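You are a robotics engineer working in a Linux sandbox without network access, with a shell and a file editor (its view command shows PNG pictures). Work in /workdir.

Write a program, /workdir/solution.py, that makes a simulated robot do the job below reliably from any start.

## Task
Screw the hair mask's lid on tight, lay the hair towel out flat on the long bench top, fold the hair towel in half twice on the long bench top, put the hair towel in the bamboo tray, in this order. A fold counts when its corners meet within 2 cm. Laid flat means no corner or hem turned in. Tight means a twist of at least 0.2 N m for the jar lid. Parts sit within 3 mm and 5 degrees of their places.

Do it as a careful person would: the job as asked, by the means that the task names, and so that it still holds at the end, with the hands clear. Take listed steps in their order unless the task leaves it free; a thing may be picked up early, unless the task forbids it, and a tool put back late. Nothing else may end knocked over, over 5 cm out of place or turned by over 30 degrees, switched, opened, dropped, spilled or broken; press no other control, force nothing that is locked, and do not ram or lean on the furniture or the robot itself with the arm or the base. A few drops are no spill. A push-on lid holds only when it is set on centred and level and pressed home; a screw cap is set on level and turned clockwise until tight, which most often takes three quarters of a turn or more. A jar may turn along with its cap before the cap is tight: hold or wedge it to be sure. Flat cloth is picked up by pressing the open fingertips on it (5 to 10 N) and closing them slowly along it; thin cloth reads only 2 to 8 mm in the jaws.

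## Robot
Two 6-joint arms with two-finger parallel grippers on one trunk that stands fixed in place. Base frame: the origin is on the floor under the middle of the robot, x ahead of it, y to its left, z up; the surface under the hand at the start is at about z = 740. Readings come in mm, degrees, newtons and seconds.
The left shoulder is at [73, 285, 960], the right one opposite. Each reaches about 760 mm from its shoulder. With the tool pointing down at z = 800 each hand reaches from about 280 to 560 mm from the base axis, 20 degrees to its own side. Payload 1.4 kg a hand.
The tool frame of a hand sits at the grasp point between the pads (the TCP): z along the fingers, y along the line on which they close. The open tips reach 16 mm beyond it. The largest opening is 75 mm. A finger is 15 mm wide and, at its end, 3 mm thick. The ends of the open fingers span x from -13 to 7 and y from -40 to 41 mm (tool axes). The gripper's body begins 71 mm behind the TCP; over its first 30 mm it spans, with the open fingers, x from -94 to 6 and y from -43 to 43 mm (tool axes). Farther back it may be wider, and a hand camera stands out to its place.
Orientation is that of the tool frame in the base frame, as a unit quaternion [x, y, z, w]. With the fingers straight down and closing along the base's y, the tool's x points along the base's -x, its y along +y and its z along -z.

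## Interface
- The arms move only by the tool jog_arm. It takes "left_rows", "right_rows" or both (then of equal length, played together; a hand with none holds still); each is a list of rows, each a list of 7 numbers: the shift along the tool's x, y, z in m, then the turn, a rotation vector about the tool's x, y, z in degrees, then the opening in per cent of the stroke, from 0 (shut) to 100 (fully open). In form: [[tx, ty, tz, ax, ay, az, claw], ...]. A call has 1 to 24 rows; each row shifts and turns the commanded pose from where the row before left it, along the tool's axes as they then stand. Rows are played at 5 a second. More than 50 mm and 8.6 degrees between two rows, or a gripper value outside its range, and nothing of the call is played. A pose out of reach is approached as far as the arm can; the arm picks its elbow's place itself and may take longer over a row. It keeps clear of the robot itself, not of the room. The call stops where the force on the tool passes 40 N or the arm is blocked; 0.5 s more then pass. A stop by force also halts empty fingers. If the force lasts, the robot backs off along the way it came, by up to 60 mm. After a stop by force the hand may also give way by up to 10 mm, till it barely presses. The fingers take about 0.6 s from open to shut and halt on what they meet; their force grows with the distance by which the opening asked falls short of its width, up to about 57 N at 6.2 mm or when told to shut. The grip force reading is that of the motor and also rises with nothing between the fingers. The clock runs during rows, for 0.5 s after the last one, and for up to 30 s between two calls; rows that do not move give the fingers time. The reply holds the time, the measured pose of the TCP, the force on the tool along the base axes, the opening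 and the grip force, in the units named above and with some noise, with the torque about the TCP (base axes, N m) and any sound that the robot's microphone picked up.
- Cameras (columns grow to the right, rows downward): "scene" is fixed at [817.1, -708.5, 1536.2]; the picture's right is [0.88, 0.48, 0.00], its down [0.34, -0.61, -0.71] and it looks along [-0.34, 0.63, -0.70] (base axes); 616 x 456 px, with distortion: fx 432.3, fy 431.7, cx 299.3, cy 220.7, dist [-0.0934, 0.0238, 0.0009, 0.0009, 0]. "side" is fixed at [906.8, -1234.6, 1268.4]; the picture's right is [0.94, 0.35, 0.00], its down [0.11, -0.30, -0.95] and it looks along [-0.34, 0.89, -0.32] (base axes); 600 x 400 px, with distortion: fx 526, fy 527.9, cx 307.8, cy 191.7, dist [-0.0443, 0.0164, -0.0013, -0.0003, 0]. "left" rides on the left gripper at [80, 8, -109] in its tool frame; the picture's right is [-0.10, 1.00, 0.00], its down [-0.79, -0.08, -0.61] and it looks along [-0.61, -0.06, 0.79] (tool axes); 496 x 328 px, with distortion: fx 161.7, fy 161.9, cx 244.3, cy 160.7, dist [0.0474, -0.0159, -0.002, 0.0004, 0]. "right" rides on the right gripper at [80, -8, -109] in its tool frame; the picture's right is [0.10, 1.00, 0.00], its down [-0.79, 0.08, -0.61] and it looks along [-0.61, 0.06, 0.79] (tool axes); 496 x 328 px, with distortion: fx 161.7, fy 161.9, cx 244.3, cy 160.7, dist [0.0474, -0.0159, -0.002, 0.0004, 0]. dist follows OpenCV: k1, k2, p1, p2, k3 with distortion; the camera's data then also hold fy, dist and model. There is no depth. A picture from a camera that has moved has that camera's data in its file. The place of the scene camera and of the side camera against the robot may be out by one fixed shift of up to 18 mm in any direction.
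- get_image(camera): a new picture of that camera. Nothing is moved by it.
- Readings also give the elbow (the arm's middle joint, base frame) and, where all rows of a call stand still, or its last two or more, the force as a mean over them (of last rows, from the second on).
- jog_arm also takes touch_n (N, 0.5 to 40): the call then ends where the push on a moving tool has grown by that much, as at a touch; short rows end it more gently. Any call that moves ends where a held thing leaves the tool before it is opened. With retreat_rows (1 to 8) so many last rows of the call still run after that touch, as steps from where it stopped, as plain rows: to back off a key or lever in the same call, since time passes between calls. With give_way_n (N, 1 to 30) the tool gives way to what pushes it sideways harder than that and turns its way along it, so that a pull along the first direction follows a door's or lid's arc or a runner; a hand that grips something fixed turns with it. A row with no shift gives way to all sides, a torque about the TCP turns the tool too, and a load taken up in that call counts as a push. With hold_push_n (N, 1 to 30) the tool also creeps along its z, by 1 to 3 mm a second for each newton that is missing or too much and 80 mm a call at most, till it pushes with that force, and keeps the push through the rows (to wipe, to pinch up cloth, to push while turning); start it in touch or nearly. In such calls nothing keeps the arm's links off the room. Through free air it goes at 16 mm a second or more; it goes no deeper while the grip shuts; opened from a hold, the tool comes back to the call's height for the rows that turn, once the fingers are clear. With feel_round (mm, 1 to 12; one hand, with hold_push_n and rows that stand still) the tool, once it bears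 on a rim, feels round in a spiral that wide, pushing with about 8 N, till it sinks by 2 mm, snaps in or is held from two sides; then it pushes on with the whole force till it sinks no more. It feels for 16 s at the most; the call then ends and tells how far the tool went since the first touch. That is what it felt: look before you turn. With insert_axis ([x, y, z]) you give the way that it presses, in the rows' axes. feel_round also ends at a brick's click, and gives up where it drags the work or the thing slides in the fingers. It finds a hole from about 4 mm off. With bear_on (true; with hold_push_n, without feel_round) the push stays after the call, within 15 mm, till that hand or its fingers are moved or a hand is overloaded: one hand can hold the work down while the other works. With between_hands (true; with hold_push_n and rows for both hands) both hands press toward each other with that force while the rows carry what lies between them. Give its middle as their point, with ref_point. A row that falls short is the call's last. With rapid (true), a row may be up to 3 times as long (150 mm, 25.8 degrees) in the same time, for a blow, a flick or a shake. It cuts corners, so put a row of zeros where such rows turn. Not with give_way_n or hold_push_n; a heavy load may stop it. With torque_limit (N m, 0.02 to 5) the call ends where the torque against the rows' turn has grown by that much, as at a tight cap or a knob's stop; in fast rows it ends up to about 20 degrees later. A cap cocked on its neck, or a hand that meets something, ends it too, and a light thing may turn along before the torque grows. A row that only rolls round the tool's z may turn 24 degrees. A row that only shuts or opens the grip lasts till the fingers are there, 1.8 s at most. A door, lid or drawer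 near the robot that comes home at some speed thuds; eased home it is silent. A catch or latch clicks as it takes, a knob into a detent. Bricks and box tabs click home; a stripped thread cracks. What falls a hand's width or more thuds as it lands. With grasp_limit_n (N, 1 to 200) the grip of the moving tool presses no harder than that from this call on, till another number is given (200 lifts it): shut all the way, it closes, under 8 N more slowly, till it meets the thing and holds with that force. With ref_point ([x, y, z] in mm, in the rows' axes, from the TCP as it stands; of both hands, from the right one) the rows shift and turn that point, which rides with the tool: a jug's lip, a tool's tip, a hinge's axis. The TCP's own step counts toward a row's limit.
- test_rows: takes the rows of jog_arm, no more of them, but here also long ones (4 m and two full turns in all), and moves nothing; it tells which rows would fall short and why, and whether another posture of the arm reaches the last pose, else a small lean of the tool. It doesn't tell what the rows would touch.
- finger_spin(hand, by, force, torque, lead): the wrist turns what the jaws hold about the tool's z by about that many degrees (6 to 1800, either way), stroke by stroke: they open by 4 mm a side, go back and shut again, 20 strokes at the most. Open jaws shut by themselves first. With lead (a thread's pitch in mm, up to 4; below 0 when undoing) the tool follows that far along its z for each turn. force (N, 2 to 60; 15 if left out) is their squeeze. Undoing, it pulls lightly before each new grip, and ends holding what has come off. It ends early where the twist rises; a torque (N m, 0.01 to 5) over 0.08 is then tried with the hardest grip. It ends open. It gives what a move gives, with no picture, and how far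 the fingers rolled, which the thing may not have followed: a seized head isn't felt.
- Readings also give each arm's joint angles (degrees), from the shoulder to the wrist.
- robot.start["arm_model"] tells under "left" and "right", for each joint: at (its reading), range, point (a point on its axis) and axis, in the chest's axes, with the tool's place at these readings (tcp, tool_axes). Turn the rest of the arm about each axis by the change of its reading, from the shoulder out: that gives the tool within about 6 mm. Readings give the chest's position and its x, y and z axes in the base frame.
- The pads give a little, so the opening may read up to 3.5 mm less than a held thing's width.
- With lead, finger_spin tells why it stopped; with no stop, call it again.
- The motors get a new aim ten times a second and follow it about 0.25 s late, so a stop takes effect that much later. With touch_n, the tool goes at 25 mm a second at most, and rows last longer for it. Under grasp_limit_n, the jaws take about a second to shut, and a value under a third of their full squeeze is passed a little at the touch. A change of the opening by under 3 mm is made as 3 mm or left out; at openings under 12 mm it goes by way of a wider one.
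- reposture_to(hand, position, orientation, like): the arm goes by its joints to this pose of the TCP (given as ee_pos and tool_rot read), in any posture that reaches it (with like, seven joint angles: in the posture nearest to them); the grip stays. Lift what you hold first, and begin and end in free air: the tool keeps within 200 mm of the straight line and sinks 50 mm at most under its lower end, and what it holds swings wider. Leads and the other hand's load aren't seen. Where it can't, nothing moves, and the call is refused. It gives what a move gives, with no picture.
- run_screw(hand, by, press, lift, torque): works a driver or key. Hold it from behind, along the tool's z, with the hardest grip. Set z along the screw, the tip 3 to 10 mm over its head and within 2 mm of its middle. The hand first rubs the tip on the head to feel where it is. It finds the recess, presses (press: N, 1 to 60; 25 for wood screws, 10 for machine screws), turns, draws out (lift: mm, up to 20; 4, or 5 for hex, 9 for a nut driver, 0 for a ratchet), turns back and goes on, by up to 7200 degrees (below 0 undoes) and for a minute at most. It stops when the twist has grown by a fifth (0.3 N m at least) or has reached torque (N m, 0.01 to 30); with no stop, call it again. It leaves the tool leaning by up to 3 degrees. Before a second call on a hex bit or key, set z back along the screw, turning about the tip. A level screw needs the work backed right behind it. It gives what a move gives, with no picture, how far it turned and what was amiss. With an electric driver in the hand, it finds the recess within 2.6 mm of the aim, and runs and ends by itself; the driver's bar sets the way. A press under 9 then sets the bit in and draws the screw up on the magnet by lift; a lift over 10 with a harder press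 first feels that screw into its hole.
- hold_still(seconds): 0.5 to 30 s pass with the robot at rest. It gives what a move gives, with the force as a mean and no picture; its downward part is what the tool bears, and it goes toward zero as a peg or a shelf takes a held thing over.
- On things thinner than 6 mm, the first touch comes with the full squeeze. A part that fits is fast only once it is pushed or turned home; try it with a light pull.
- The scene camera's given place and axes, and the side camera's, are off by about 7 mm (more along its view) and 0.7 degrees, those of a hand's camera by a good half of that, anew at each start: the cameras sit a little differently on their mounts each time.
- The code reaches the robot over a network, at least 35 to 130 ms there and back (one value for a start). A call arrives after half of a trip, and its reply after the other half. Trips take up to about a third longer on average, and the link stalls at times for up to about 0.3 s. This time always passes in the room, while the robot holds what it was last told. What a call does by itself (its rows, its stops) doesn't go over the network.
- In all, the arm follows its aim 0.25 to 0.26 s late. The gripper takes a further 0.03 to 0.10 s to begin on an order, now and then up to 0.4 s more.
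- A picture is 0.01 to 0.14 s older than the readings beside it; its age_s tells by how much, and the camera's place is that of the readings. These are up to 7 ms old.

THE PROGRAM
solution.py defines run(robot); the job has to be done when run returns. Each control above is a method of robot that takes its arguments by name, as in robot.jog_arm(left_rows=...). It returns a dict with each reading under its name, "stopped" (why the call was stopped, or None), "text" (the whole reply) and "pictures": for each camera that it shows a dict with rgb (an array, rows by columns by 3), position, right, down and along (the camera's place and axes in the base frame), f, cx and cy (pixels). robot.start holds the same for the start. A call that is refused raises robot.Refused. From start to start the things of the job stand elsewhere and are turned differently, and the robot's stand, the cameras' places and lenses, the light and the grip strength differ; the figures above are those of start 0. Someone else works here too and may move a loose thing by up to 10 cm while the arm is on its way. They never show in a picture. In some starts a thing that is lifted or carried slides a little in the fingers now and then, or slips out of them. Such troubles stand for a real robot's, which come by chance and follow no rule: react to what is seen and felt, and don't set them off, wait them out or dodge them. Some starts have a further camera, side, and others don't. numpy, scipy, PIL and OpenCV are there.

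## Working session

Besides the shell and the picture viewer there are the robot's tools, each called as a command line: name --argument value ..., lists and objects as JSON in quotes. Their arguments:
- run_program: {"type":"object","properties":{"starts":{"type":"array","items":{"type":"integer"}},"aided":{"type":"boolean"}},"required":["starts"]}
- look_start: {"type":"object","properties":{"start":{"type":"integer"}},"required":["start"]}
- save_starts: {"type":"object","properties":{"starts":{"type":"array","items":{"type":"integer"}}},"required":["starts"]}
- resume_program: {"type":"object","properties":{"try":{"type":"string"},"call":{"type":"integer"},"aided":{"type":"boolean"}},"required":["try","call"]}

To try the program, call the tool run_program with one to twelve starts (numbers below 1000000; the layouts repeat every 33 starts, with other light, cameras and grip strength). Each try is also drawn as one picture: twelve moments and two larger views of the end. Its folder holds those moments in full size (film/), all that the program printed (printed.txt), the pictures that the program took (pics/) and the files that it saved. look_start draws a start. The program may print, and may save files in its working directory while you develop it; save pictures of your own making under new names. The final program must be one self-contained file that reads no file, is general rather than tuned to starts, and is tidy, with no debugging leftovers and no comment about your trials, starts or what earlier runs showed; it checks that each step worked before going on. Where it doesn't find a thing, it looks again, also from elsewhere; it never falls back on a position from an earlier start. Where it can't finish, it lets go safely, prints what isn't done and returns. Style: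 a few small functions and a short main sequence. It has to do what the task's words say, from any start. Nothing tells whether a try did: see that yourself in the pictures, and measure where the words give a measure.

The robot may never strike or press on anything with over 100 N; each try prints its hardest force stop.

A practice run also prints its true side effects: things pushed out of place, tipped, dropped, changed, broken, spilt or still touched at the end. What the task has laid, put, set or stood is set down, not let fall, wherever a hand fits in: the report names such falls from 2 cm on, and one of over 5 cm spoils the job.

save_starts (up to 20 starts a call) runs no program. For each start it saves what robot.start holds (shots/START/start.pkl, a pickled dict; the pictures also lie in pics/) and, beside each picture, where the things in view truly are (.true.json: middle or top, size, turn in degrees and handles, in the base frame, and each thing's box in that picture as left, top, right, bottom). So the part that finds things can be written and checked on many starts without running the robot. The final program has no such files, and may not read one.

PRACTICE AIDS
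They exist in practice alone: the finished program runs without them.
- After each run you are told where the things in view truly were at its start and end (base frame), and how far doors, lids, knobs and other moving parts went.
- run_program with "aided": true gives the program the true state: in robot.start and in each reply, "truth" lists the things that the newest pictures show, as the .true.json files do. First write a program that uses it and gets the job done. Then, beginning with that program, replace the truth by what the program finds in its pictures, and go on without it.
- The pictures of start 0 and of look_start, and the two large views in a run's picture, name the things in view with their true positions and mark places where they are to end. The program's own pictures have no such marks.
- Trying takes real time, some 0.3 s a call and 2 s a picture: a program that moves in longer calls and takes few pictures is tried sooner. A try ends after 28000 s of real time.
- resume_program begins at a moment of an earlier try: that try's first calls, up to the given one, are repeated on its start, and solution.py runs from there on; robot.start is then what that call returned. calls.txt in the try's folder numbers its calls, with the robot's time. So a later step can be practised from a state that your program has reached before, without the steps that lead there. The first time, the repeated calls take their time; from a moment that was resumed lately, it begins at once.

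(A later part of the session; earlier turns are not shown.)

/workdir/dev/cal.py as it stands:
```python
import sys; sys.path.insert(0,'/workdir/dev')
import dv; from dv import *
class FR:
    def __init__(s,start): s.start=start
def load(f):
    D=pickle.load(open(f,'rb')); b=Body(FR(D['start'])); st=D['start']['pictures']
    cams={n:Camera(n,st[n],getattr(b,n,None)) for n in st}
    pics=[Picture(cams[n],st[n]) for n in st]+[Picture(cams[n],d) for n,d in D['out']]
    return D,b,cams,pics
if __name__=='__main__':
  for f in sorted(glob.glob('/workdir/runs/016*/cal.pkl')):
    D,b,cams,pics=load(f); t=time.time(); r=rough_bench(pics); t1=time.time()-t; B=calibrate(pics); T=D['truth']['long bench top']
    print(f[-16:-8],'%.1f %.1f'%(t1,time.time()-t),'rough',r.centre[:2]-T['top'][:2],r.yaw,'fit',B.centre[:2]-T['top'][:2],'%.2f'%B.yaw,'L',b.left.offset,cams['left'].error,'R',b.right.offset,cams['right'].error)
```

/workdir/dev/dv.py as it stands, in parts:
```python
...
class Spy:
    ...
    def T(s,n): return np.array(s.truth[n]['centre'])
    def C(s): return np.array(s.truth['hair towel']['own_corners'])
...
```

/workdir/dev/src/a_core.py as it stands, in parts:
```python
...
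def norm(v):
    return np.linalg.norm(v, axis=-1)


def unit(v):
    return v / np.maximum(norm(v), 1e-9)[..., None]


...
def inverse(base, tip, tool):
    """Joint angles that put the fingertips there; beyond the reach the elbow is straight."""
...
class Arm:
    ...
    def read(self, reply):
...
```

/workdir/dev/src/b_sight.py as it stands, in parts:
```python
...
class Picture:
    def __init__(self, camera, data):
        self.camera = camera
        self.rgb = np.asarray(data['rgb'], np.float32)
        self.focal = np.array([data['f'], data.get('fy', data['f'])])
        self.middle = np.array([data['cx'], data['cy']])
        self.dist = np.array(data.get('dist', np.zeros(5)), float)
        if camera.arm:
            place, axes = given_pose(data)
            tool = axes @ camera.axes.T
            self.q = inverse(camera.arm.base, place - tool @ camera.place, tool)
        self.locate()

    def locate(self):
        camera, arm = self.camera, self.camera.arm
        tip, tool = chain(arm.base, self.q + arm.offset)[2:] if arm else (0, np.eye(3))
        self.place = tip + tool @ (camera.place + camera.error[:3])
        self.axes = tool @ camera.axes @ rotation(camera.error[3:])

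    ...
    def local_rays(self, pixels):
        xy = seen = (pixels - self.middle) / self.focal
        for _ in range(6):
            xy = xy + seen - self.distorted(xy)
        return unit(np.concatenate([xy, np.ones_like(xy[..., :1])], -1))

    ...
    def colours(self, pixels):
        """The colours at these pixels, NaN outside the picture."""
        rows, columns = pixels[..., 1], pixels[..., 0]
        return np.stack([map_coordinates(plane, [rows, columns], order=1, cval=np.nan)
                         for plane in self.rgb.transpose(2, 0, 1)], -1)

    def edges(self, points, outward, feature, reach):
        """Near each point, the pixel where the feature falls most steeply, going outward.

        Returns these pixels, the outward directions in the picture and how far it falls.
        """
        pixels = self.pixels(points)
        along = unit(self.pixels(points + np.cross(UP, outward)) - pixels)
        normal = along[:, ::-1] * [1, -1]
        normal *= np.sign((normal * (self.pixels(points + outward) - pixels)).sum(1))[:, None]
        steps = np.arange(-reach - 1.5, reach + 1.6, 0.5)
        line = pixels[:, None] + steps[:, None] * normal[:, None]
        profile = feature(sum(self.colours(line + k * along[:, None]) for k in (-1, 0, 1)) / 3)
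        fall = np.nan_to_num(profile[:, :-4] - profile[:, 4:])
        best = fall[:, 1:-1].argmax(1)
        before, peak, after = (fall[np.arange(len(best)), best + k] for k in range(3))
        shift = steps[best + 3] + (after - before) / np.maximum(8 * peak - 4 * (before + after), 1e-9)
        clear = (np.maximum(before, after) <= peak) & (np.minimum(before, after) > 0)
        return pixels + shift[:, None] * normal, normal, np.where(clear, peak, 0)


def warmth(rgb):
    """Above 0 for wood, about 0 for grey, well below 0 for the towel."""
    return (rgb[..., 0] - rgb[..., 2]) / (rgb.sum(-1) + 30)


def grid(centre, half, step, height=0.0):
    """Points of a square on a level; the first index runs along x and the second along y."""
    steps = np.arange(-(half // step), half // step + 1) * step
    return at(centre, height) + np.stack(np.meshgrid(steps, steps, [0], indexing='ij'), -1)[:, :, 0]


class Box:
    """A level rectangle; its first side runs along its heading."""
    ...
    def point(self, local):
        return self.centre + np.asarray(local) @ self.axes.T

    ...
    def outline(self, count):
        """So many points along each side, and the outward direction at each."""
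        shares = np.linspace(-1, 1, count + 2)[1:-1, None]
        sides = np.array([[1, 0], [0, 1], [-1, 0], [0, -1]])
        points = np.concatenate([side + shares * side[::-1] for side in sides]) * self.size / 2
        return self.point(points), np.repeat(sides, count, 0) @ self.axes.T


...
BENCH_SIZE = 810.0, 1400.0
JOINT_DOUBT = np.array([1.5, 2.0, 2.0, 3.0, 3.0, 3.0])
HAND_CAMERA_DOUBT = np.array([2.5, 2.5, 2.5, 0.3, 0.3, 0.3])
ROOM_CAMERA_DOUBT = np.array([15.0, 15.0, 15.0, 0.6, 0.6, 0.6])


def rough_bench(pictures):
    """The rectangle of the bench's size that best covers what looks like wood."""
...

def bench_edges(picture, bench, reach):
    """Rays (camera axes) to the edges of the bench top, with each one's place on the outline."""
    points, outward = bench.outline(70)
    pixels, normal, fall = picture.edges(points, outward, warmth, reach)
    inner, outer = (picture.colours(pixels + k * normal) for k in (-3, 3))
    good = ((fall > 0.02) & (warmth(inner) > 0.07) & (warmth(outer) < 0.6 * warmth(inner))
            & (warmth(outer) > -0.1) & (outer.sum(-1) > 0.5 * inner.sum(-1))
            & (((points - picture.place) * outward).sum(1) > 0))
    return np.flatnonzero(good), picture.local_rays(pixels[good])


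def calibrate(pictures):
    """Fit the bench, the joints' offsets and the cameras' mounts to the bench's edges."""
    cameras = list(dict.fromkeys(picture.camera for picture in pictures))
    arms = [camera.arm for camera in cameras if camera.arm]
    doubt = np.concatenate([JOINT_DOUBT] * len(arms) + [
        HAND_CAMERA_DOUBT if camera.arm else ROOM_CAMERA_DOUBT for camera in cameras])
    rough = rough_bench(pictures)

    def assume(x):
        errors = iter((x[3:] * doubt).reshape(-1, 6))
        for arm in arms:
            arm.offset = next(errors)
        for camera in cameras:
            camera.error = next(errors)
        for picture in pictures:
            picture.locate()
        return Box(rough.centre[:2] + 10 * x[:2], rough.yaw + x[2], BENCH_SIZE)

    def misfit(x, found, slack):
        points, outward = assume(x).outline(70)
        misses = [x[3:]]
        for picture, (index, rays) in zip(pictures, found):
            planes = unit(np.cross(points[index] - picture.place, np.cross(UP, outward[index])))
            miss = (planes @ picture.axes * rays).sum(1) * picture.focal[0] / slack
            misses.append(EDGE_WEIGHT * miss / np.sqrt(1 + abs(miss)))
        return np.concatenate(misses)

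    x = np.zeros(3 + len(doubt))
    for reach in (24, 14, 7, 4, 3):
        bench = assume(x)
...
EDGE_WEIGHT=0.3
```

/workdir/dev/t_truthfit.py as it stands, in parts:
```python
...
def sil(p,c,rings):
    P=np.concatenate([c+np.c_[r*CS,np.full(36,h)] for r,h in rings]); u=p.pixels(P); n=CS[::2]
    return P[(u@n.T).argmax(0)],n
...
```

```bash
cd /workdir; cat dev/tw.py; cat dev/t_truthfit.py; cat dev/lidfit.py; cat dev/ms.py dev/ps.py dev/lg.sh; cat shots/1/pics/*scene.true.json | python3 -m json.tool | head -150
```

```text
from dv import *
def leaning(yaw,tilt): return turn(2,yaw)@turn(1,-tilt)@DOWN
def tilt_of(R): return np.degrees(np.arccos(np.clip(-R[2,2],-1,1)))
def reach(a,p,yaw=None,least=0,most=100,lee=3,up=0):
    for t in range(least,most+1,2):
        R=a.posed(p,t) if yaw is None else leaning(yaw,t)
        if min(leeway(inverse(a.base,p+UP*h,R)) for h in (0,up))>lee: return R
    raise Trouble('no reach %s %s'%(a.name,p))
def pinch(b,T,opening=37,push=7,rows=8,h=60):
    """T: arm->(point,tool)"""
    for a in T: a.grip=opening
    b.move({a:(at(p,h),R) for a,(p,R) in T.items()})
    b.move({a:(p+UP*(8*np.sin(np.radians(tilt_of(R)))+3),R) for a,(p,R) in T.items()},speed=100)
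    b.set_grip({a:opening for a in T},2,push); b.set_grip({a:0 for a in T},rows,push)
    log('pinch',[(a.name,a.gap) for a in T])
def pic(S,*cams):
    return [S.get_image(camera=c)['pictures'][c] for c in cams]
def park(a): return np.array([300,a.sign*340,1000.]),DOWN
def P(*x): return np.array(x,float)
def fetch(S,b):
    L,R=b.arms
    c=S.T('hair towel'); p=at(c-35*unit(flat(c-R.base)),10); Rr=reach(R,p,least=20,up=100)
    b.move({L:park(L),R:(at(p,110),Rr)})
    pinch(b,{R:(p,Rr)})
    top=at(R.base+unit(flat(p-R.base))*540,440); mid=P(600,0,1180)
    b.move({R:[(top,R.posed(top,80)),(mid,R.posed(mid,80))]},smooth=True); S.tw('mid')
    C=S.C(); i=C[:,2].argmin(); hang=R.tip[2]-C[i,2]; log('hang',hang,i)
    p1=P(620,10,740+hang-10); p2=P(360,-20,740+60)
    b.move({R:[(p1,reach(R,p1,least=60)),(p2,reach(R,p2,least=30))]},smooth=True,speed=150); b.set_grip({R:50},2); S.tw('laid')
    return i
def view(S,b,a,x=480,y=0,h=260):
    p=P(x-20,y,740+h); b.move({a:(p,reach(a,p,least=0)),b.other(a):park(b.other(a))}); return pic(S,a.name)[0]

def take(S,b,T,inset=22,pitch=70):
    C=S.C(); i=C[:,2].argmin(); c=C[i]; H=b.other(T)
    R=T.posed(c,pitch); back=unit(flat(R[:,2])); T.grip=75
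    b.move({T:(c-130*back+UP*inset,R)}); pic(S,T.name)
    c=S.C()[i]
    b.move({T:(c+18*R[:,2]+UP*inset,R)},speed=120); b.set_grip({T:0},3); c=S.C()[i]
    log('take',i,T.name,T.gap,(c-T.tip)@T.tool,'hang',norm(S.C()-H.tip))
    return i

def hold(a,p,pitch=60,roll=0,yaw=None,up=0):
    best=None
    for t in sorted(range(-20,140,2),key=lambda t:abs(t-pitch)):
        R=a.posed(p,t,0,roll) if yaw is None else leaning(yaw,t)
        l=min(leeway(inverse(a.base,p+UP*h,R)) for h in (0,up))
        if l>3: return p,R
        if best is None or l>best[0]: best=l,R
    log('poor reach',a.name,p,best[0]); return p,best[1]
def flatten1(S,b,cx=520,cy=-90):
    L,R=b.arms
    c=S.T('hair towel'); A=S.C()[0]; p=at(A+18*unit(flat(c-A)),2); Rr=hold(R,p,15,up=100)[1]
    b.move({L:park(L),R:(at(p,110),Rr)})
    pinch(b,{R:(p,Rr)})
    top=at(R.base+unit(flat(c-R.base))*520,590); mid=P(560,-40,1350)
    b.move({R:[hold(R,at(c,250),45),hold(R,top,90),hold(R,mid,90)],L:[park(L),park(L),hold(L,P(400,130,950),50)]},smooth=True); S.tw('mid'); pic(S,'side')
    i=take(S,b,L); j=[3,2,1,0][i]
    b.move({L:hold(L,P(580,cy+190,L.tip[2]+40),60,-100),R:hold(R,P(580,cy-90,1150),60)},smooth=True)
    b.move({L:hold(L,P(cx+100,cy+235,1020),60,-90),R:hold(R,P(cx+100,cy-235,1020),60)},smooth=True); S.tw('diag'); pic(S,'side')
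    b.move({L:[hold(L,P(cx+140,cy+235,950),50,-90),hold(L,P(cx-100,cy+235,790),30,-90)],R:[hold(R,P(cx+140,cy-235,950),50),hold(R,P(cx-100,cy-235,780),20)]},smooth=True,speed=150); S.tw('flaps')
    b.set_grip({R:45},2); p=P(cx-40,cy-150,950); b.move({R:[(R.tip+P(-20,-20,50),None),hold(R,p,10)]}); S.tw('let go'); pic(S,'right')
    B=S.C()[j]; p=at(B+P(-22,5,0),0); Rr=hold(R,p,15,up=100)[1]
    b.move({R:(at(p,100),Rr)}); pinch(b,{R:(p,Rr)}); pic(S,'right')
    b.move({L:hold(L,P(cx+100,cy+200,1060),60,-90),R:hold(R,P(cx+100,cy-200,1060),60)},smooth=True); S.tw('edge'); pic(S,'side')
    b.move({L:[hold(L,P(cx+170,cy+210,980),50,-90),hold(L,P(cx-110,cy+210,765),30,-90)],R:[hold(R,P(cx+170,cy-210,980),50),hold(R,P(cx-110,cy-210,755),30)]},smooth=True,speed=150); S.tw('laid')
    b.set_grip({R:40,L:30},3); b.move({R:[(R.tip+P(-30,-20,40),None),hold(R,P(cx-40,cy-100,980),0)],L:[(L.tip+P(-30,30,20),None),park(L)]}); S.tw('flat'); pic(S,'right','scene')
def ends(S):
    """corners as far-left, far-right, near-left, near-right of a roughly flat towel"""
    C=S.C(); pairs=sorted([(0,3),(1,2)],key=lambda p:-C[list(p),0].sum())
    return [k for p in pairs for k in sorted(p,key=lambda k:-C[k,1])]
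def relay(S,b,near,cy,inset=20,**kw):
    L,R=b.arms; C=S.C(); i,j=ends(S)[:2]; u=unit(flat(C[i]-C[j])); v=P(u[1],-u[0],0)
    T={a:hold(a,at(C[k]-a.sign*inset*u-inset*v,0),25,up=70) for a,k in((L,i),(R,j))}
    b.move({a:(p+UP*70,Rr) for a,(p,Rr) in T.items()}); pinch(b,T,**kw)
    w=225-inset-3
    b.move({a:hold(a,P(near+200,cy+a.sign*w,1050),60) for a in b.arms},smooth=True); S.tw('edge')
    b.move({a:[hold(a,P(near+270,cy+a.sign*w,985),55),hold(a,P(near+inset,cy+a.sign*w,752),30)] for a in b.arms},smooth=True,speed=150); S.tw('laid')
    b.set_grip({R:40,L:40},3); b.move({a:(a.tip+P(-15,0,70),None) for a in b.arms}); S.tw('flat')
import sys,json; sys.path.insert(0,'/workdir/dev')
from cal import *
def edges(p,pixels,normal,feature,reach):
        along=normal[:,::-1]*[1,-1]
        steps = np.arange(-reach - 1.5, reach + 1.6, 0.5)
        line = pixels[:, None] + steps[:, None] * normal[:, None]
        profile = feature(sum(p.colours(line + k * along[:, None]) for k in (-1, 0, 1)) / 3)
        fall = np.nan_to_num(profile[:, :-4] - profile[:, 4:])
        best = fall[:, 1:-1].argmax(1)
        before, peak, after = (fall[np.arange(len(best)), best + k] for k in range(3))
        shift = steps[best + 3] + (after - before) / np.maximum(8 * peak - 4 * (before + after), 1e-9)
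        clear = (np.maximum(before, after) <= peak) & (np.minimum(before, after) > 0)
        return pixels + shift[:, None] * normal, np.where(clear, peak, 0)
A=np.radians(np.arange(0,360,10)); CS=np.c_[np.cos(A),np.sin(A)]
def sil(p,c,rings):
    P=np.concatenate([c+np.c_[r*CS,np.full(36,h)] for r,h in rings]); u=p.pixels(P); n=CS[::2]
    return P[(u@n.T).argmax(0)],n
def meas(p,T,reach):
    out=[]
    B=Box(T['long bench top']['top'],T['long bench top']['yaw']+90,BENCH_SIZE); pts,o=B.outline(70)
    px,nm,fall=p.edges(pts,o,warmth,reach); inner,outer=(p.colours(px+k*nm) for k in(-3,3))
    g=(fall>.02)&(warmth(inner)>.07)&(warmth(outer)<.6*warmth(inner))&(warmth(outer)>-.1)&(outer.sum(-1)>.5*inner.sum(-1))&(((pts-p.place)*o).sum(1)>0)
    out.append(np.c_[pts,px,nm,np.repeat(range(4),70)][g])
    for k,(n,rings,f) in enumerate([('jar lid',[(29,7),(29,-7)],warmth),('hair mask jar',[(25,28),(28,16),(28,12)],lambda c:-warmth(c))]):
        P,nm=sil(p,np.array(T[n]['centre']),rings); px,fall=edges(p,p.pixels(P),nm,f,min(reach,10)); inner,outer=(p.colours(px+j*nm) for j in(-2,2))
        g=(fall>.02)&(np.minimum(warmth(inner),warmth(outer))>-.04)&(warmth(outer if k else inner)>.07)&(outer.sum(-1)>.4*inner.sum(-1))&(inner.sum(-1)>.4*outer.sum(-1))
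        if g.sum()>12: out.append(np.c_[P,px,nm,np.full(18,4+k)][g])
    return np.concatenate(out)
res=lambda p,m:((p.pixels(m[:,:3])-m[:,3:5])*m[:,5:7]).sum(1)
if __name__=='__main__':
 for f in sorted(glob.glob('runs/016*/fit.pkl')):
  T,b,cams,pics=pickle.load(open(f,'rb'))
  for a in b.arms:
    cam=cams[a.name]; ps=[p for p in pics if p.camera is cam]; old=a.offset.copy()
    def assume(x):
        a.offset=x[:6]*JOINT_DOUBT; cam.error=x[6:12]*HAND_CAMERA_DOUBT
        for p in ps: p.locate()
    x=np.r_[a.offset/JOINT_DOUBT,cam.error/HAND_CAMERA_DOUBT]
    for reach in(14,10,7,4,3):
        assume(x); M=[meas(p,T,reach) for p in ps]
        def fn(x):
            assume(x); r=np.concatenate([res(p,m) for p,m in zip(ps,M)])/(reach/8); return np.r_[x,.3*r/np.sqrt(1+abs(r))]
        x=least_squares(fn,x,max_nfev=8).x
    assume(x); r=np.concatenate([res(p,m) for p,m in zip(ps,M)]); k=np.concatenate(M)[:,7]
    tips=[chain(a.base,p.q+a.offset)[2]-chain(a.base,p.q)[2] for p in ps]
    print(f[14:-8],a.name[0],a.offset,cam.error,'res %.2f'%np.median(abs(r)),np.array([np.median(r[k==j]) if (k==j).any() else 9 for j in range(6)]),'tip',np.mean(tips,0),np.std(tips,0))
import sys; sys.path.insert(0,'/workdir/dev')
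from dv import *
np.set_printoptions(precision=2)
base=Arm('right').base
def tau(q):
    P,A,tip,R=chain(base,q)
    ms=[(1.0,(P[1]+P[2])/2,1),(1.2,(P[2]+P[3])/2,2),(.4,P[4],3),(.9,P[4]+R@[3,0,60],5)]
    return np.array([sum(np.cross(c-P[j],[0,0,-9.81e-3*m])@A[j] for m,c,k in ms if k>=j) for j in range(6)])
for f in sorted(glob.glob('runs/009*/cal.pkl')):
    D=pickle.load(open(f,'rb'))['out']; D=[d for d in D if d['lid']['centre'][2]>780]
    if len(D)<20: print(f,len(D)); continue
    Q=np.array([d['q'] for d in D]); P=np.array([d['lid']['centre'] for d in D]); T=np.array([tau(q) for q in Q]); TI=np.array([d['lid']['tilt'] for d in D])
    S=np.sign(np.vstack([np.zeros(6),np.diff(Q,axis=0)]))
    for name,use in [('none',[0,0,0,0]),('off',[1,0,0,0]),('off+flex',[1,1,0,0]),('off+flex+sgn',[1,1,1,0]),('off+flex+dir',[1,1,0,1])]:
        def res(x):
            o=[];t=[]
            for q,ta,s,p in zip(Q,T,S,P):
                _,_,tip,R=chain(base,q+use[0]*x[3:9]+use[1]*x[9:15]*ta+use[2]*x[15:21]*np.tanh(ta/.08)+use[3]*x[15:21]*s); o.append(tip+R@x[:3]-p)
                t.append(np.degrees(np.arccos(-(R@rotation([*x[21:23],0]))[2,2])))
            return np.r_[np.ravel(o),(np.array(t)-TI)*1.0,x[3:]/3]
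        r=least_squares(res,np.zeros(23)+.01); e=r.fun[:3*len(D)].reshape(-1,3)
        print(f[9:16],name.ljust(13),'rms',e.std(0),'%.2f'%r.fun[3*len(D):4*len(D)].std(),'g',r.x[:3].round(1),'off',r.x[3:9],'flex',r.x[10:14],'play',r.x[15:21] if use[2]+use[3] else '')
        if name=='off+flex+sgn':
            x=r.x; dq=[x[3:9]+x[9:15]*ta+x[15:21]*np.tanh(ta/.08) for ta in T]; E=np.array([chain(base,q+d)[2]-chain(base,q)[2] for q,d in zip(Q,dq)]); print('     tip err mean',E.mean(0),'std',E.std(0),'tau std',T.std(0),'mean',T.mean(0))
import sys,glob,cv2,numpy as np
sys.path.insert(0,'/workdir')
# ms.py run width pat:idx ... ; one row per start, chosen pictures
rows=[];w=int(sys.argv[2])
for run in sorted(glob.glob('/workdir/runs/%03d_*'%int(sys.argv[1]))):
    row=[]
    for spec in sys.argv[3:]:
        pat,i=spec.split(':'); fs=sorted(glob.glob(run+'/pics/*'+pat+'.png') if '/' not in pat else glob.glob(run+'/'+pat))
        c=np.zeros((w*2//3,w,3),np.uint8)
        if -len(fs)<=int(i)<len(fs):
            im=cv2.imread(fs[int(i)]); g=min(2.0,200/np.percentile(im,97)); im=np.clip(im*max(g,1),0,255).astype(np.uint8)
            s=min(w/im.shape[1],c.shape[0]/im.shape[0]); im=cv2.resize(im,None,fx=s,fy=s,interpolation=cv2.INTER_AREA); c[:im.shape[0],:im.shape[1]]=im[:c.shape[0],:w]
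            cv2.putText(c,run.split('start')[-1]+' '+fs[int(i)].split('/')[-1][:-4],(4,14),0,0.45,(0,255,255),1)
        row.append(c)
    rows.append(np.hstack(row))
if len(sys.argv)==4:
    k=1600//w
    while len(rows)%k: rows.append(rows[0]*0)
    rows=[np.hstack(rows[i:i+k]) for i in range(0,len(rows),k)]
cv2.imwrite('/tmp/a.png',np.vstack(rows))
import sys,glob,cv2,numpy as np
sys.path.insert(0,'/workdir')
from sheet import sheet
# usage: ps.py run cols width [patterns...]
run=glob.glob('/workdir/runs/%03d_*'%int(sys.argv[1]))[0]
pats=sys.argv[4:] or ['*']
fs=[]
for p in pats: fs+=sorted(glob.glob(run+'/pics/'+p+'.png')) if '/' not in p else sorted(glob.glob(run+'/'+p))
if not sys.argv[4:]: fs=[f for f in fs if '/000_' not in f]
ims=[]
for f in fs:
    im=cv2.imread(f); g=min(2.0,200/np.percentile(im,97)); ims.append(np.clip(im*max(g,1),0,255).astype(np.uint8))
sheet(ims,'/tmp/a.png',int(sys.argv[2]),int(sys.argv[3]),[f.split('/')[-1][:-4] for f in fs])
#!/bin/bash
# lg.sh RUN [grep pattern]
for d in /workdir/runs/$(printf %03d $1)_*; do echo "== ${d##*_}"; grep -E "${2:-.}" $d/log.txt | cut -c1-${3:-200}; done
{
    "time_s": 0.0,
    "things": [
        {
            "name": "hair mask jar",
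            "centre": [
                302.0,
                -440.0,
                772.0
            ],
            "size": [
                56.0,
                56.0,
                56.0
            ],
            "yaw": 41.0,
            "tilt": 11,
            "foot_top_z": [
                738.0,
                807.0
            ],
            "box": [
                167,
                294,
                200,
                328
            ]
        },
        {
            "name": "jar lid",
            "centre": [
                403.0,
                -113.0,
                747.0
            ],
            "size": [
                58.0,
                58.0,
                14.0
            ],
            "yaw": 52.0,
            "tilt": 0,
            "foot_top_z": [
                740.0,
                754.0
            ],
            "box": [
                301,
                238,
                326,
                261
            ]
        },
        {
            "name": "hair towel",
            "centre": [
                541.0,
                -325.0,
                760.0
            ],
            "corners": [
                [
                    578.0,
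                    -407.0,
                    759.0
                ],
                [
                    619.0,
                    -221.0,
                    754.0
                ],
                [
                    470.0,
                    -209.0,
                    754.0
                ],
                [
                    456.0,
                    -453.0,
                    748.0
                ]
            ],
            "top_z": 792.0,
            "own_corners": [
                [
                    497.0,
                    -207.0,
                    743.0
                ],
                [
                    612.0,
                    -244.0,
                    743.0
                ],
                [
                    656.0,
                    -294.0,
                    771.0
                ],
                [
                    501.0,
                    -436.0,
                    743.0
                ]
            ],
            "lies_open": 0.31,
            "box": [
                230,
                284,
                363,
                383
            ]
        },
        {
            "name": "long bench top",
            "top": [
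                635.0,
                135.0,
                740.0
            ],
            "size": [
                1390.0,
                800.0
            ],
            "yaw": -90.0
        },
        {
            "name": "towel basket",
            "top": [
                435.0,
                290.0,
                745.0
            ],
            "size": [
                210.0,
                320.0
            ],
            "yaw": -82.0
        },
        {
            "name": "jar board",
            "centre": [
                324.0,
                -334.0,
                744.0
            ],
            "size": [
                170.0,
                80.0,
                8.0
```

View /workdir/start0/pics/000_scene.png

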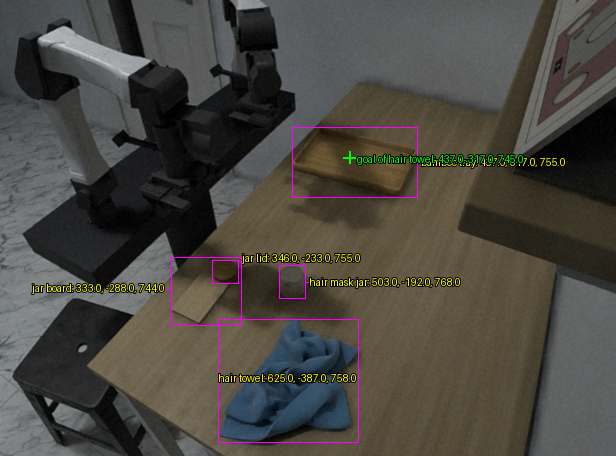

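```bash
cd /workdir; ls runs/016_start2/pics | head -40 | tr '\n' ' '; python3 dev/ms.py 16 330 right:1 right:2 right:3 right:4 right:6 ; python3 -c "
import cv2;print(cv2.imread('/tmp/a.png').shape)"
```

```text
000_left.json 000_left.png 000_right.json 000_right.png 000_scene.json 000_scene.png 000_side.json 000_side.png 002_left.json 002_left.png 003_right.json 003_right.png 005_left.json 005_left.png 006_right.json 006_right.png 009_left.json 009_left.png 010_right.json 010_right.png 014_left.json 014_left.png 015_right.json 015_right.png 017_left.json 017_left.png 018_right.json 018_right.png 021_left.json 021_left.png 022_right.json 022_right.png 024_left.json 024_left.png 025_right.json 025_right.png 026_scene.json 026_scene.png (1760, 1650, 3)
```

View /tmp/a.png

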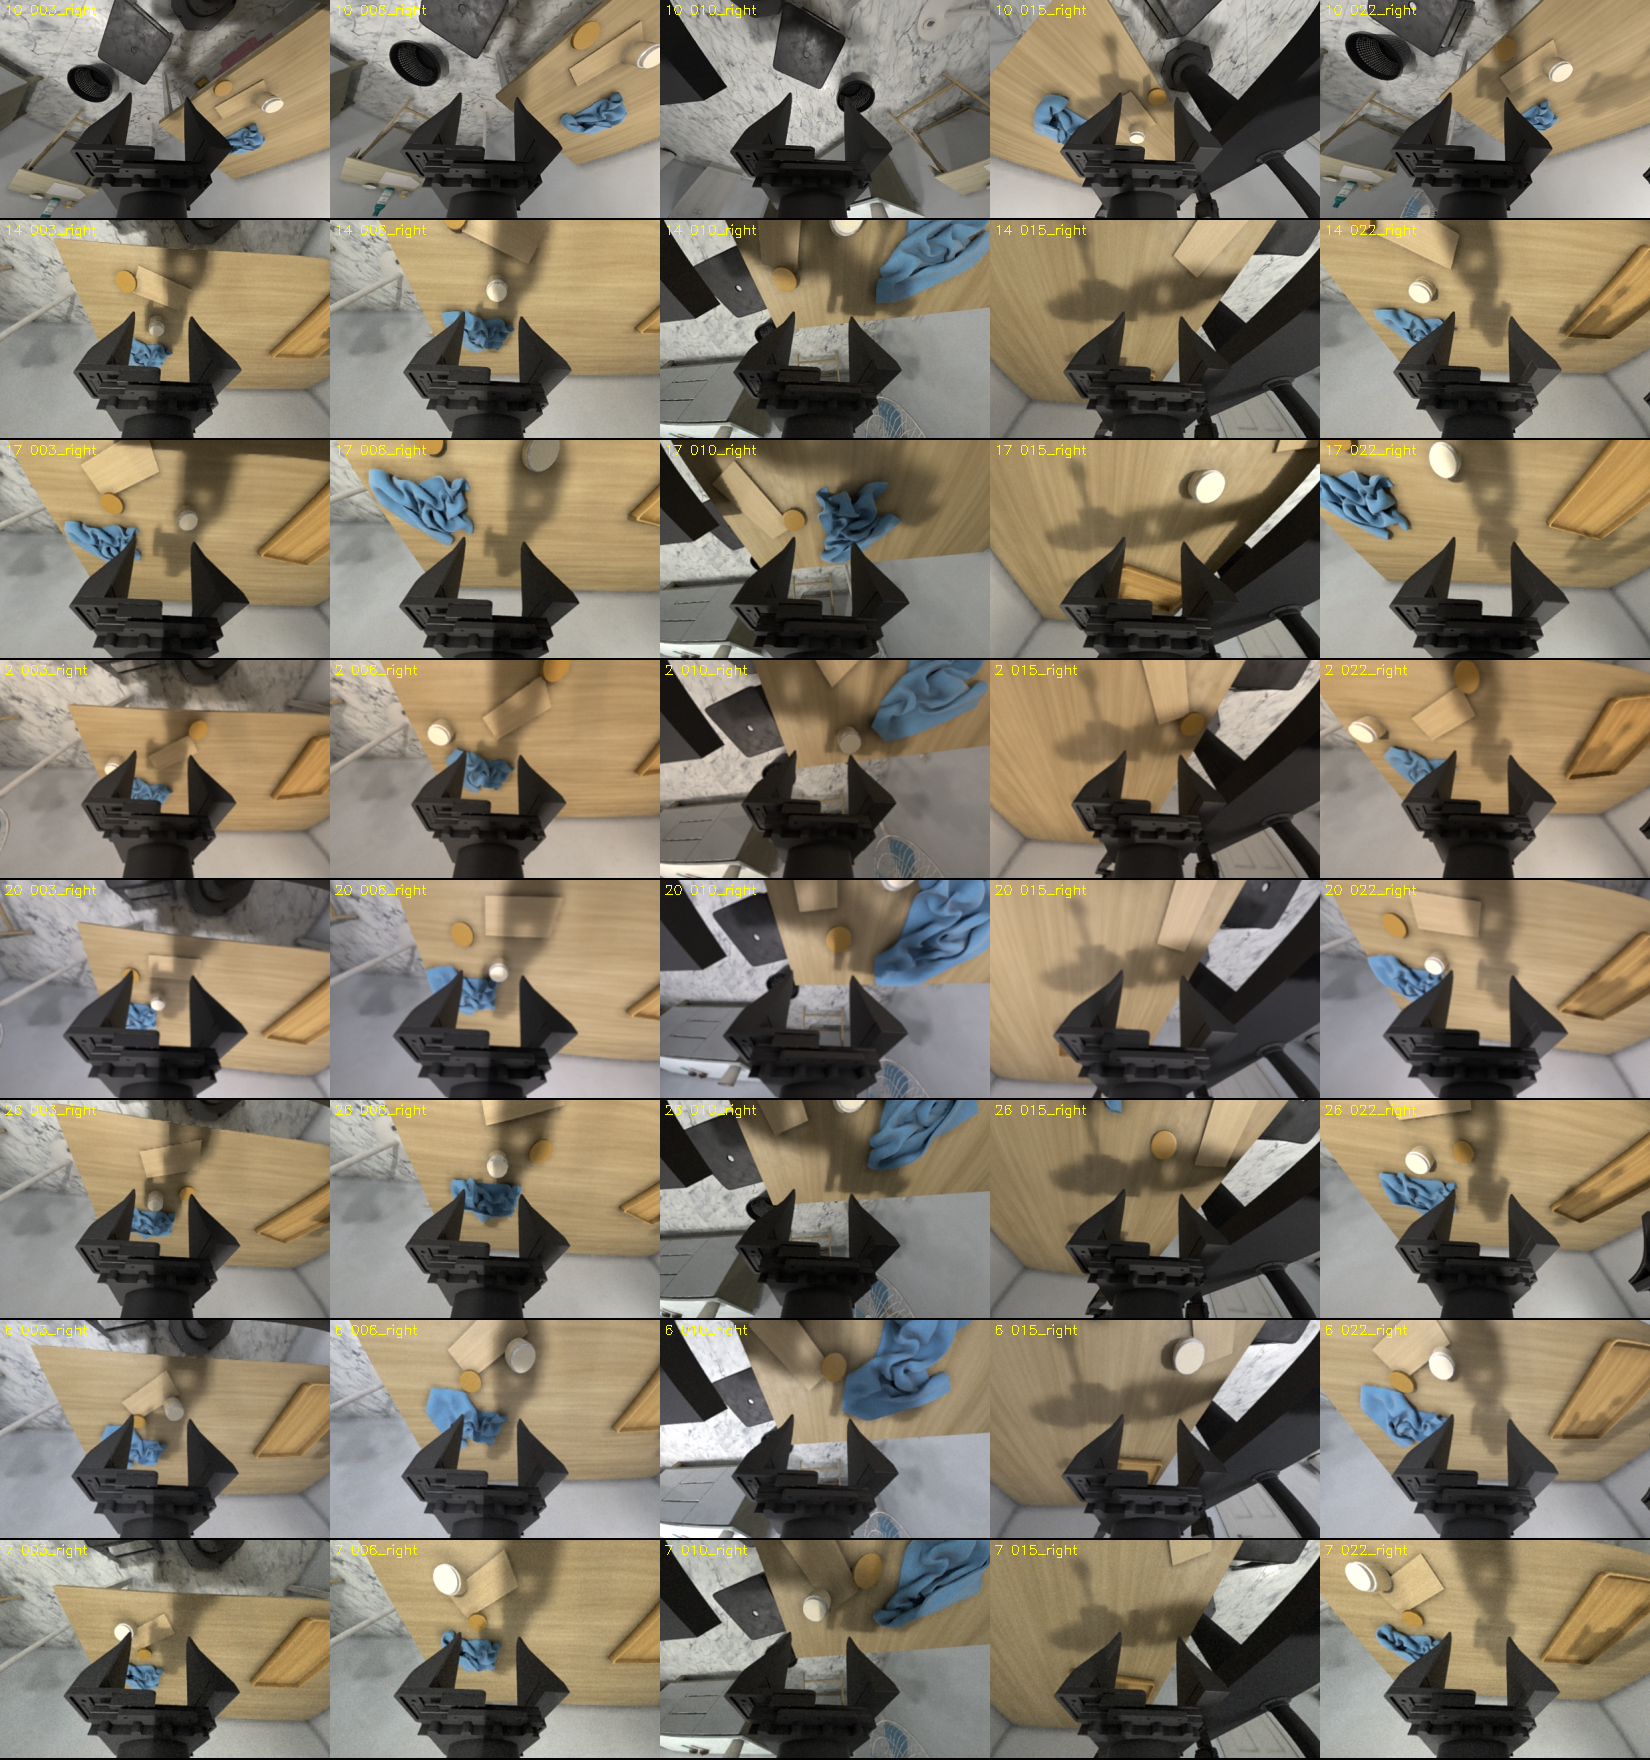

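```bash
cd /workdir; python3 - <<'E'
import re
s=open('dev/src/b_sight.py').read()
i=s.index("    def edges(self")
j=s.index("def warmth")
s=s[:i]+'''    def edges(self, pixels, normal, feature, reach):
        """Near each pixel, where the feature falls most steeply along the normal, and by how much."""
        steps = np.arange(-reach - 1.5, reach + 1.6, 0.5)
        line = pixels[:, None] + steps[:, None] * normal[:, None]
        along = normal[:, None, ::-1] * [1, -1]
        profile = feature(sum(self.colours(line + k * along) for k in (-1, 0, 1)) / 3)
        fall = np.nan_to_num(profile[:, :-4] - profile[:, 4:])
        best = fall[:, 1:-1].argmax(1)
        before, peak, after = (fall[np.arange(len(best)), best + k] for k in range(3))
        shift = steps[best + 3] + (after - before) / np.maximum(8 * peak - 4 * (before + after), 1e-9)
        clear = (np.maximum(before, after) <= peak) & (np.minimum(before, after) > 0)
        return pixels + shift[:, None] * normal, np.where(clear, peak, 0)

    def normals(self, points, outward):
        """In the picture, the outward direction of a level edge through each point."""
        pixels = self.pixels(points)
        normal = unit(self.pixels(points + np.cross(UP, outward)) - pixels)[:, ::-1] * [1, -1]
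        return normal * np.sign((normal * (self.pixels(points + outward) - pixels)).sum(1))[:, None]


'''+s[j:]
i=s.index("def bench_edges")
s=s[:i]+'''def bench_edges(picture, bench, reach):
    """Rays (camera axes) to the edges of the bench top, with each one's place on the outline."""
    points, outward = bench.outline(70)
    normal = picture.normals(points, outward)
    pixels, fall = picture.edges(picture.pixels(points), normal, warmth, reach)
    inner, outer = (picture.colours(pixels + k * normal) for k in (-3, 3))
    good = ((fall > 0.02) & (warmth(inner) > 0.07) & (warmth(outer) < 0.6 * warmth(inner))
            & (warmth(outer) > -0.1) & (outer.sum(-1) > 0.5 * inner.sum(-1))
            & (((points - picture.place) * outward).sum(1) > 0))
    return np.flatnonzero(good), picture.local_rays(pixels[good])


def calibrate(pictures):
    """Fit the bench, the joints' offsets and the cameras' mounts to the bench's edges."""
    cameras = list(dict.fromkeys(picture.camera for picture in pictures))
    arms = [camera.arm for camera in cameras if camera.arm]
    doubt = np.concatenate([JOINT_DOUBT] * len(arms) + [
        HAND_CAMERA_DOUBT if camera.arm else ROOM_CAMERA_DOUBT for camera in cameras])
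    rough = rough_bench(pictures)

    def assume(x):
        errors = iter((x[3:] * doubt).reshape(-1, 6))
        for arm in arms:
            arm.offset = next(errors)
        for camera in cameras:
            camera.error = next(errors)
        for picture in pictures:
            picture.locate()
        return Box(rough.centre[:2] + 10 * x[:2], rough.yaw + x[2], BENCH_SIZE)

    def misfit(x, found, slack):
        points, outward = assume(x).outline(70)
        misses = [x[3:]]
        for picture, (index, rays) in zip(pictures, found):
            planes = unit(np.cross(points[index] - picture.place, np.cross(UP, outward[index])))
            miss = (planes @ picture.axes * rays).sum(1) * picture.focal[0]
            misses += [EDGE_WEIGHT * miss / np.sqrt(1 + abs(miss) / slack), picture.shift / TIP_DOUBT]
        return np.concatenate(misses)

    x = np.zeros(3 + len(doubt))
    for reach in (24, 14, 7, 4, 4):
        bench = assume(x)
        found = [bench_edges(picture, bench, reach) for picture in pictures]
        x = least_squares(misfit, x, args=(found, reach / 4), max_nfev=6).x
    return assume(x)
'''
s=s.replace("ROOM_CAMERA_DOUBT = np.array([15.0, 15.0, 15.0, 0.6, 0.6, 0.6])","ROOM_CAMERA_DOUBT = np.array([15.0, 15.0, 15.0, 0.6, 0.6, 0.6])\nTIP_DOUBT = 5.0\nEDGE_WEIGHT = 0.25")
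s=s.replace("""            self.q = inverse(camera.arm.base, place - tool @ camera.place, tool)
        self.locate()""","""            self.read_tip = place - tool @ camera.place
            self.q = inverse(camera.arm.base, self.read_tip, tool)
        self.locate()""")
s=s.replace("""        self.place = tip + tool""","""        self.shift = tip - self.read_tip if arm else np.zeros(3)
        self.place = tip + tool""")
open('dev/src/b_sight.py','w').write(s)
E
cat > dev/t_cal2.py <<'E'
import sys; sys.path.insert(0,'/workdir/dev')
from cal import *
from t_truthfit import sil
def ringfit(p,c,rings,f,k):
    c=np.array(c,float)
    for reach in(10,6,3):
        P,nm=sil(p,c,rings); u=p.pixels(P); px,fall=p.edges(u,nm,f,reach); inner,outer=(p.colours(px+j*nm) for j in(-2,2))
        g=(fall>.02)&(np.minimum(warmth(inner),warmth(outer))>-.04)&(warmth(outer if k else inner)>.07)&(outer.sum(-1)>.4*inner.sum(-1))&(inner.sum(-1)>.4*outer.sum(-1))
        if g.sum()<13: return None
        r=least_squares(lambda d:((p.pixels(P[g]+[d[0],d[1],0])-px[g])*nm[g]).sum(1),[0,0],loss='soft_l1'); c[:2]+=r.x
    return c
def evaluate(w,tipd,verbose=False,files=sorted(glob.glob('/workdir/runs/016*/cal.pkl'))):
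  dv.EDGE_WEIGHT=w; dv.TIP_DOUBT=tipd; E=[];BB=[];ES=[]
  for f in files:
    D,b,cams,pics=load(f); B=calibrate(pics); T=D['truth']; e=[];es=[]
    for p in pics:
        for k,(n,rings,fn) in enumerate([('jar lid',[(29,7),(29,-7)],warmth),('hair mask jar',[(25,28),(28,16),(28,12)],lambda c:-warmth(c))]):
            if T[n]['tilt']>3 and k: continue
            if p.camera.arm and norm(p.place-T[n]['centre'])>480: continue
            c=ringfit(p,T[n]['centre'],rings,fn,k)
            if c is not None: (e if p.camera.arm else es).append(c[:2]-T[n]['centre'][:2])
    E+=e;ES+=es; BB.append(B.centre[:2]-T['long bench top']['top'][:2])
    if verbose: print(f[-16:-8],'bench',BB[-1],'%.2f'%B.yaw,'R',b.right.offset,cams['right'].error,'obj',len(e),np.mean(e,0),np.std(e,0),'room',np.mean(es,0) if es else '')
  print(w,tipd,'bench',np.mean(BB,0),np.std(BB,0),'hand',np.mean(E,0),np.std(E,0),'room',np.mean(ES,0),np.std(ES,0),flush=True)
if __name__=='__main__':
  evaluate(.25,5,True)
  for w,t in[(.12,5),(.25,2),(.5,2),(.12,2)]: evaluate(w,t)
E
time python3 dev/t_cal2.py
```

```text
_start10 bench [11.1 -2.8] 44.64 R [-0.6  1.8 -2.3  2.8  1.2 -0.7] [-0.2  0.8 -1.7 -0.1  0.2  0.2] obj 14 [-0.8  1. ] [3.2 5.9] room [2.8 3.1]
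_start14 bench [-2.3  0.4] 0.00 R [-0.6  0.  -0.2  0.2  1.4  0.5] [ 0.3 -0.3 -1.7 -0.2  0.1  0. ] obj 7 [-2.6 -1.1] [0.8 0.9] room [-3.6  0.9]
_start17 bench [-10.  -3.] -0.12 R [ 0.1 -0.2  0.4 -0.6 -0.6 -0.8] [ 0.9 -1.1  0.4  0.  -0.2 -0.1] obj 7 [-0.4 -0.9] [2.7 2.5] room [11.7  1.7]
6_start2 bench [-2.5  4.4] -0.11 R [-0.7 -0.  -0.3  0.5  1.5 -0.5] [ 0.9 -0.4 -2.9 -0.2 -0.   0. ] obj 7 [-2.2  0.2] [1.5 5.3] room [-3.8 -0.7]
_start20 bench [-4.  -0.3] 0.21 R [ 1.7  2.1 -2.5  3.1 -3.6  1.2] [0.6 1.2 1.5 0.4 0.2 0.1] obj 8 [-5.4  0.3] [3.  3.5] room [2.1 5.6]
_start26 bench [-4.7  5.6] 0.09 R [-0.4 -1.5  1.7 -2.   1.6  3.5] [-1.6 -0.5 -3.1 -0.6 -0.2 -0.2] obj 9 [-0.2  1. ] [2.8 2.7] room [-3.1  7.8]
6_start6 bench [-5.7 -1. ] -0.04 R [-1.   2.4 -3.2  4.1  2.5  1.7] [ 2.7  1.  -0.4  0.1  0.2  0.1] obj 4 [-3.9 -1. ] [2.3 3.4] room [-7.8  4. ]
6_start7 bench [-0.4 -1.8] 0.14 R [ 0.3  0.9 -1.2  1.4 -0.9 -0.5] [ 0.2  1.1 -0.6 -0.1  0.3  0.1] obj 5 [-1.5 -2.6] [0.8 1.7] room [ 1.9 -4.1]
0.25 5 bench [-2.3  0.2] [5.7 3. ] hand [-1.9 -0.1] [3.  4.1] room [0.5 2.3] [8.8 4.9]
0.12 5 bench [ 1.6 -2. ] [12.1  8.3] hand [-0.1  0.1] [5.2 6.1] room [0.2 1.7] [7.2 4.5]
0.25 2 bench [ 0.4 -1.8] [12.9  6.6] hand [-0.3  0. ] [5.  5.9] room [3.2 2. ] [9.3 4.9]
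0.5 2 bench [-3.  -0.1] [5.3 2. ] hand [-2.2  0.2] [3.2 3.8] room [-1.8  1.3] [4.1 5.2]
0.12 2 bench [ 1.1 -4. ] [16.9 10.7] hand [ 1.5 -0.8] [7.5 8.2] room [2.5 2. ] [9.2 5.6]
real	2m21.564s
user	3m49.432s
sys	0m0.573s
```

```bash
cd /workdir; python3 - <<'E'
s=open('dev/src/b_sight.py').read()
i=s.index("    def misfit(x, found, slack)")
s=s[:i]+'''    def misfit(x, found, slack):
        points, outward = assume(x).outline(70)
        misses = [x[3:]]
        for picture, (index, rays) in zip(pictures, found):
            planes = unit(np.cross(points[index] - picture.place, np.cross(UP, outward[index]))) @ picture.axes
            miss = (planes * rays).sum(1) * picture.focal[0]
            weight = EDGE_WEIGHT / np.sqrt(1 + abs(miss) / slack)
            # The play in the joints turns each picture of a hand a little by itself.
            lever = np.cross(rays, planes) * weight[:, None] * picture.focal[0] * np.radians(PLAY) * bool(picture.camera.arm)
            play = np.linalg.solve(lever.T @ lever + np.eye(3), lever.T @ (weight * miss))
            misses += [weight * miss - lever @ play, play, picture.shift / TIP_DOUBT]
        return np.concatenate(misses)

    x = np.zeros(3 + len(doubt))
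    for reach in (24, 14, 7, 4, 4):
        bench = assume(x)
        found = [bench_edges(picture, bench, reach) for picture in pictures]
        for _ in range(2):
            misses = misfit(x, found, reach / 4)
            slopes = [misfit(x + step, found, reach / 4) - misses for step in 0.01 * np.eye(len(x))]
            x = x - 0.01 * np.linalg.lstsq(np.transpose(slopes), misses, rcond=None)[0]
    return assume(x)
'''
s=s.replace("EDGE_WEIGHT = 0.25","EDGE_WEIGHT = 0.5\nPLAY = 0.4")
open('dev/src/b_sight.py','w').write(s)
s=open('dev/t_cal2.py').read()
s=s.replace("def evaluate(w,tipd,","def evaluate(w,tipd,play,").replace("dv.EDGE_WEIGHT=w;","dv.EDGE_WEIGHT=w; dv.PLAY=play;").replace("print(w,tipd,","print(w,tipd,play,")
s=s[:s.index("if __name__")]+'''if __name__=='__main__':
  for a in sys.argv[1:]: v=a.endswith('v'); evaluate(*map(float,a.rstrip('v').split(',')),v)
'''
open('dev/t_cal2.py','w').write(s)
E
export OMP_NUM_THREADS=1 OPENBLAS_NUM_THREADS=1
(python3 dev/t_cal2.py .5,5,.4v .5,5,0 .5,2.5,.4 > /tmp/o1 &  python3 dev/t_cal2.py 1,5,.4 .25,5,0 1,2.5,.3 > /tmp/o2; wait); cat /tmp/o1 /tmp/o2
```

```text
_start10 bench [ 7.1 -2. ] 44.80 R [-0.5  1.7 -2.3  2.9  1.2 -0.8] [-0.2  1.  -1.4  0.   0.3  0.2] obj 14 [-0.5 -0.1] [2.1 5.7] room [0.4 2.9]
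_start14 bench [ 0.5 -0.4] -0.07 R [-0.5 -0.2  0.1 -0.2  1.2  0.4] [ 0.4 -0.1 -1.8 -0.2  0.1  0.1] obj 7 [-1.5 -1.1] [0.8 1. ] room [-0.7  0.2]
_start17 bench [-3.5 -4.8] -0.11 R [ 0.2 -0.5  0.9 -1.2 -0.7 -0.8] [ 1.1 -1.5  1.1  0.  -0.2 -0.1] obj 7 [ 0.7 -1.7] [2.1 1.7] room [-6.1 -9.9]
6_start2 bench [0.6 4.7] -0.15 R [-0.6 -0.3  0.1  0.1  1.4 -0.5] [ 1.5 -0.1 -3.7 -0.1  0.   0. ] obj 7 [-1.9  0.2] [1.2 5.9] room [-0.8  1.7]
_start20 bench [-1.4 -2.1] 0.03 R [ 1.7  2.  -2.4  3.  -3.6  0.8] [0.4 1.9 1.6 0.3 0.2 0. ] obj 8 [-5.  -0.7] [3.  3.8] room [3.3 2.1]
_start26 bench [-0.   4.4] -0.04 R [-0.2 -1.6  1.9 -2.4  1.2  3.4] [-1.3  0.1 -3.  -0.6 -0.1 -0.1] obj 9 [0.4 1.3] [2.6 2.5] room [0.6 5.2]
6_start6 bench [-2.8 -1.3] -0.05 R [-0.9  2.  -2.7  3.6  2.4  1.5] [ 2.7  1.8 -0.3  0.2  0.2  0.1] obj 4 [-2.9 -0.4] [1.8 4. ] room [-4.8  2.3]
6_start7 bench [ 0.5 -2.1] -0.08 R [ 0.4  0.8 -0.9  1.1 -1.  -0.7] [0.  2.2 0.  0.  0.2 0.1] obj 5 [-1. -2.] [0.3 2.2] room [ 1.8 -4.3]
0.5 5.0 0.4 bench [ 0.1 -0.5] [3.  3.1] hand [-1.3 -0.4] [2.7 4.1] room [-0.2  0.9] [2.9 5.1]
0.5 5.0 0.0 bench [-5.2 -0.2] [2.8 2.7] hand [-3.2 -0.3] [3.9 3.4] room [-4.4 -0. ] [3.6 5.4]
0.5 2.5 0.4 bench [ 1.3 -0.6] [6.3 3.3] hand [-0.4 -0.3] [3.2 5. ] room [1.1 0.8] [4.1 5.1]
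1.0 5.0 0.4 bench [ 1.2 -0.9] [2.  2.4] hand [-0.8 -0.6] [2.8 4. ] room [ 0.8 -0.5] [2.7 5.8]
0.25 5.0 0.0 bench [-2.4  0.6] [5.7 2.9] hand [-2.   0.1] [3.  4.1] room [0.5 2.6] [8.7 5. ]
1.0 2.5 0.3 bench [ 0.7 -0.4] [2.1 2.2] hand [-1.1 -0.3] [2.5 4. ] room [ 0.7 -0.3] [2.8 5.9]
```

```bash
cd /workdir; export OMP_NUM_THREADS=1 OPENBLAS_NUM_THREADS=1; sed -i 's/EDGE_WEIGHT = 0.5/EDGE_WEIGHT = 1.0/; s/^PLAY = 0.4/PLAY = 0.35/; s/TIP_DOUBT = 5.0/TIP_DOUBT = 4.0/' dev/src/b_sight.py
cat > dev/t_ortho.py <<'E'
import sys; sys.path.insert(0,'/workdir/dev')
from cal import *
import warnings; warnings.simplefilter('ignore')
rows=[]
for f in sorted(glob.glob('/workdir/runs/016*/cal.pkl')):
    g=f.replace('cal.pkl','fit2.pkl')
    if not os.path.exists(g):
        D,b,cams,pics=load(f); B=calibrate(pics); pickle.dump((D['truth'],b,cams,pics,B),open(g,'wb'))
    T,b,cams,pics,B=pickle.load(open(g,'rb'))
    c=np.array(T['jar board']['centre']); G=grid(c,200,2,8); W=[];V=[];GG=[]
    for p in pics:
        s=p.colours(p.pixels(B.point(np.random.uniform(-.5,.5,(3000,2))*B.size))); s=s[warmth(s)>.06]
        if len(s)<50: continue
        w=np.median(warmth(s)); v=np.percentile(s.sum(-1),70); C=p.colours(p.pixels(G)); ok=(C.sum(-1)>.4*v)|(warmth(C)<-.1)
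        ok&=norm(G-p.place)/p.focal[0]<3.2
        W.append(np.where(ok,warmth(C)/w,np.nan)); V.append(np.where(ok,C.sum(-1)/v,np.nan))
    w=np.nan_to_num(np.nanmedian(W,0)); v=np.nan_to_num(np.nanpercentile(V,75,axis=0))
    rows.append(np.vstack([np.clip((w-.4)*200,0,255),np.clip((v-.5)*300,0,255)]).astype(np.uint8))
cv2.imwrite('/tmp/a.png',np.hstack(rows))
E
time python3 dev/t_ortho.py
```

```text
real	0m28.565s
user	0m28.028s
sys	0m0.406s
```

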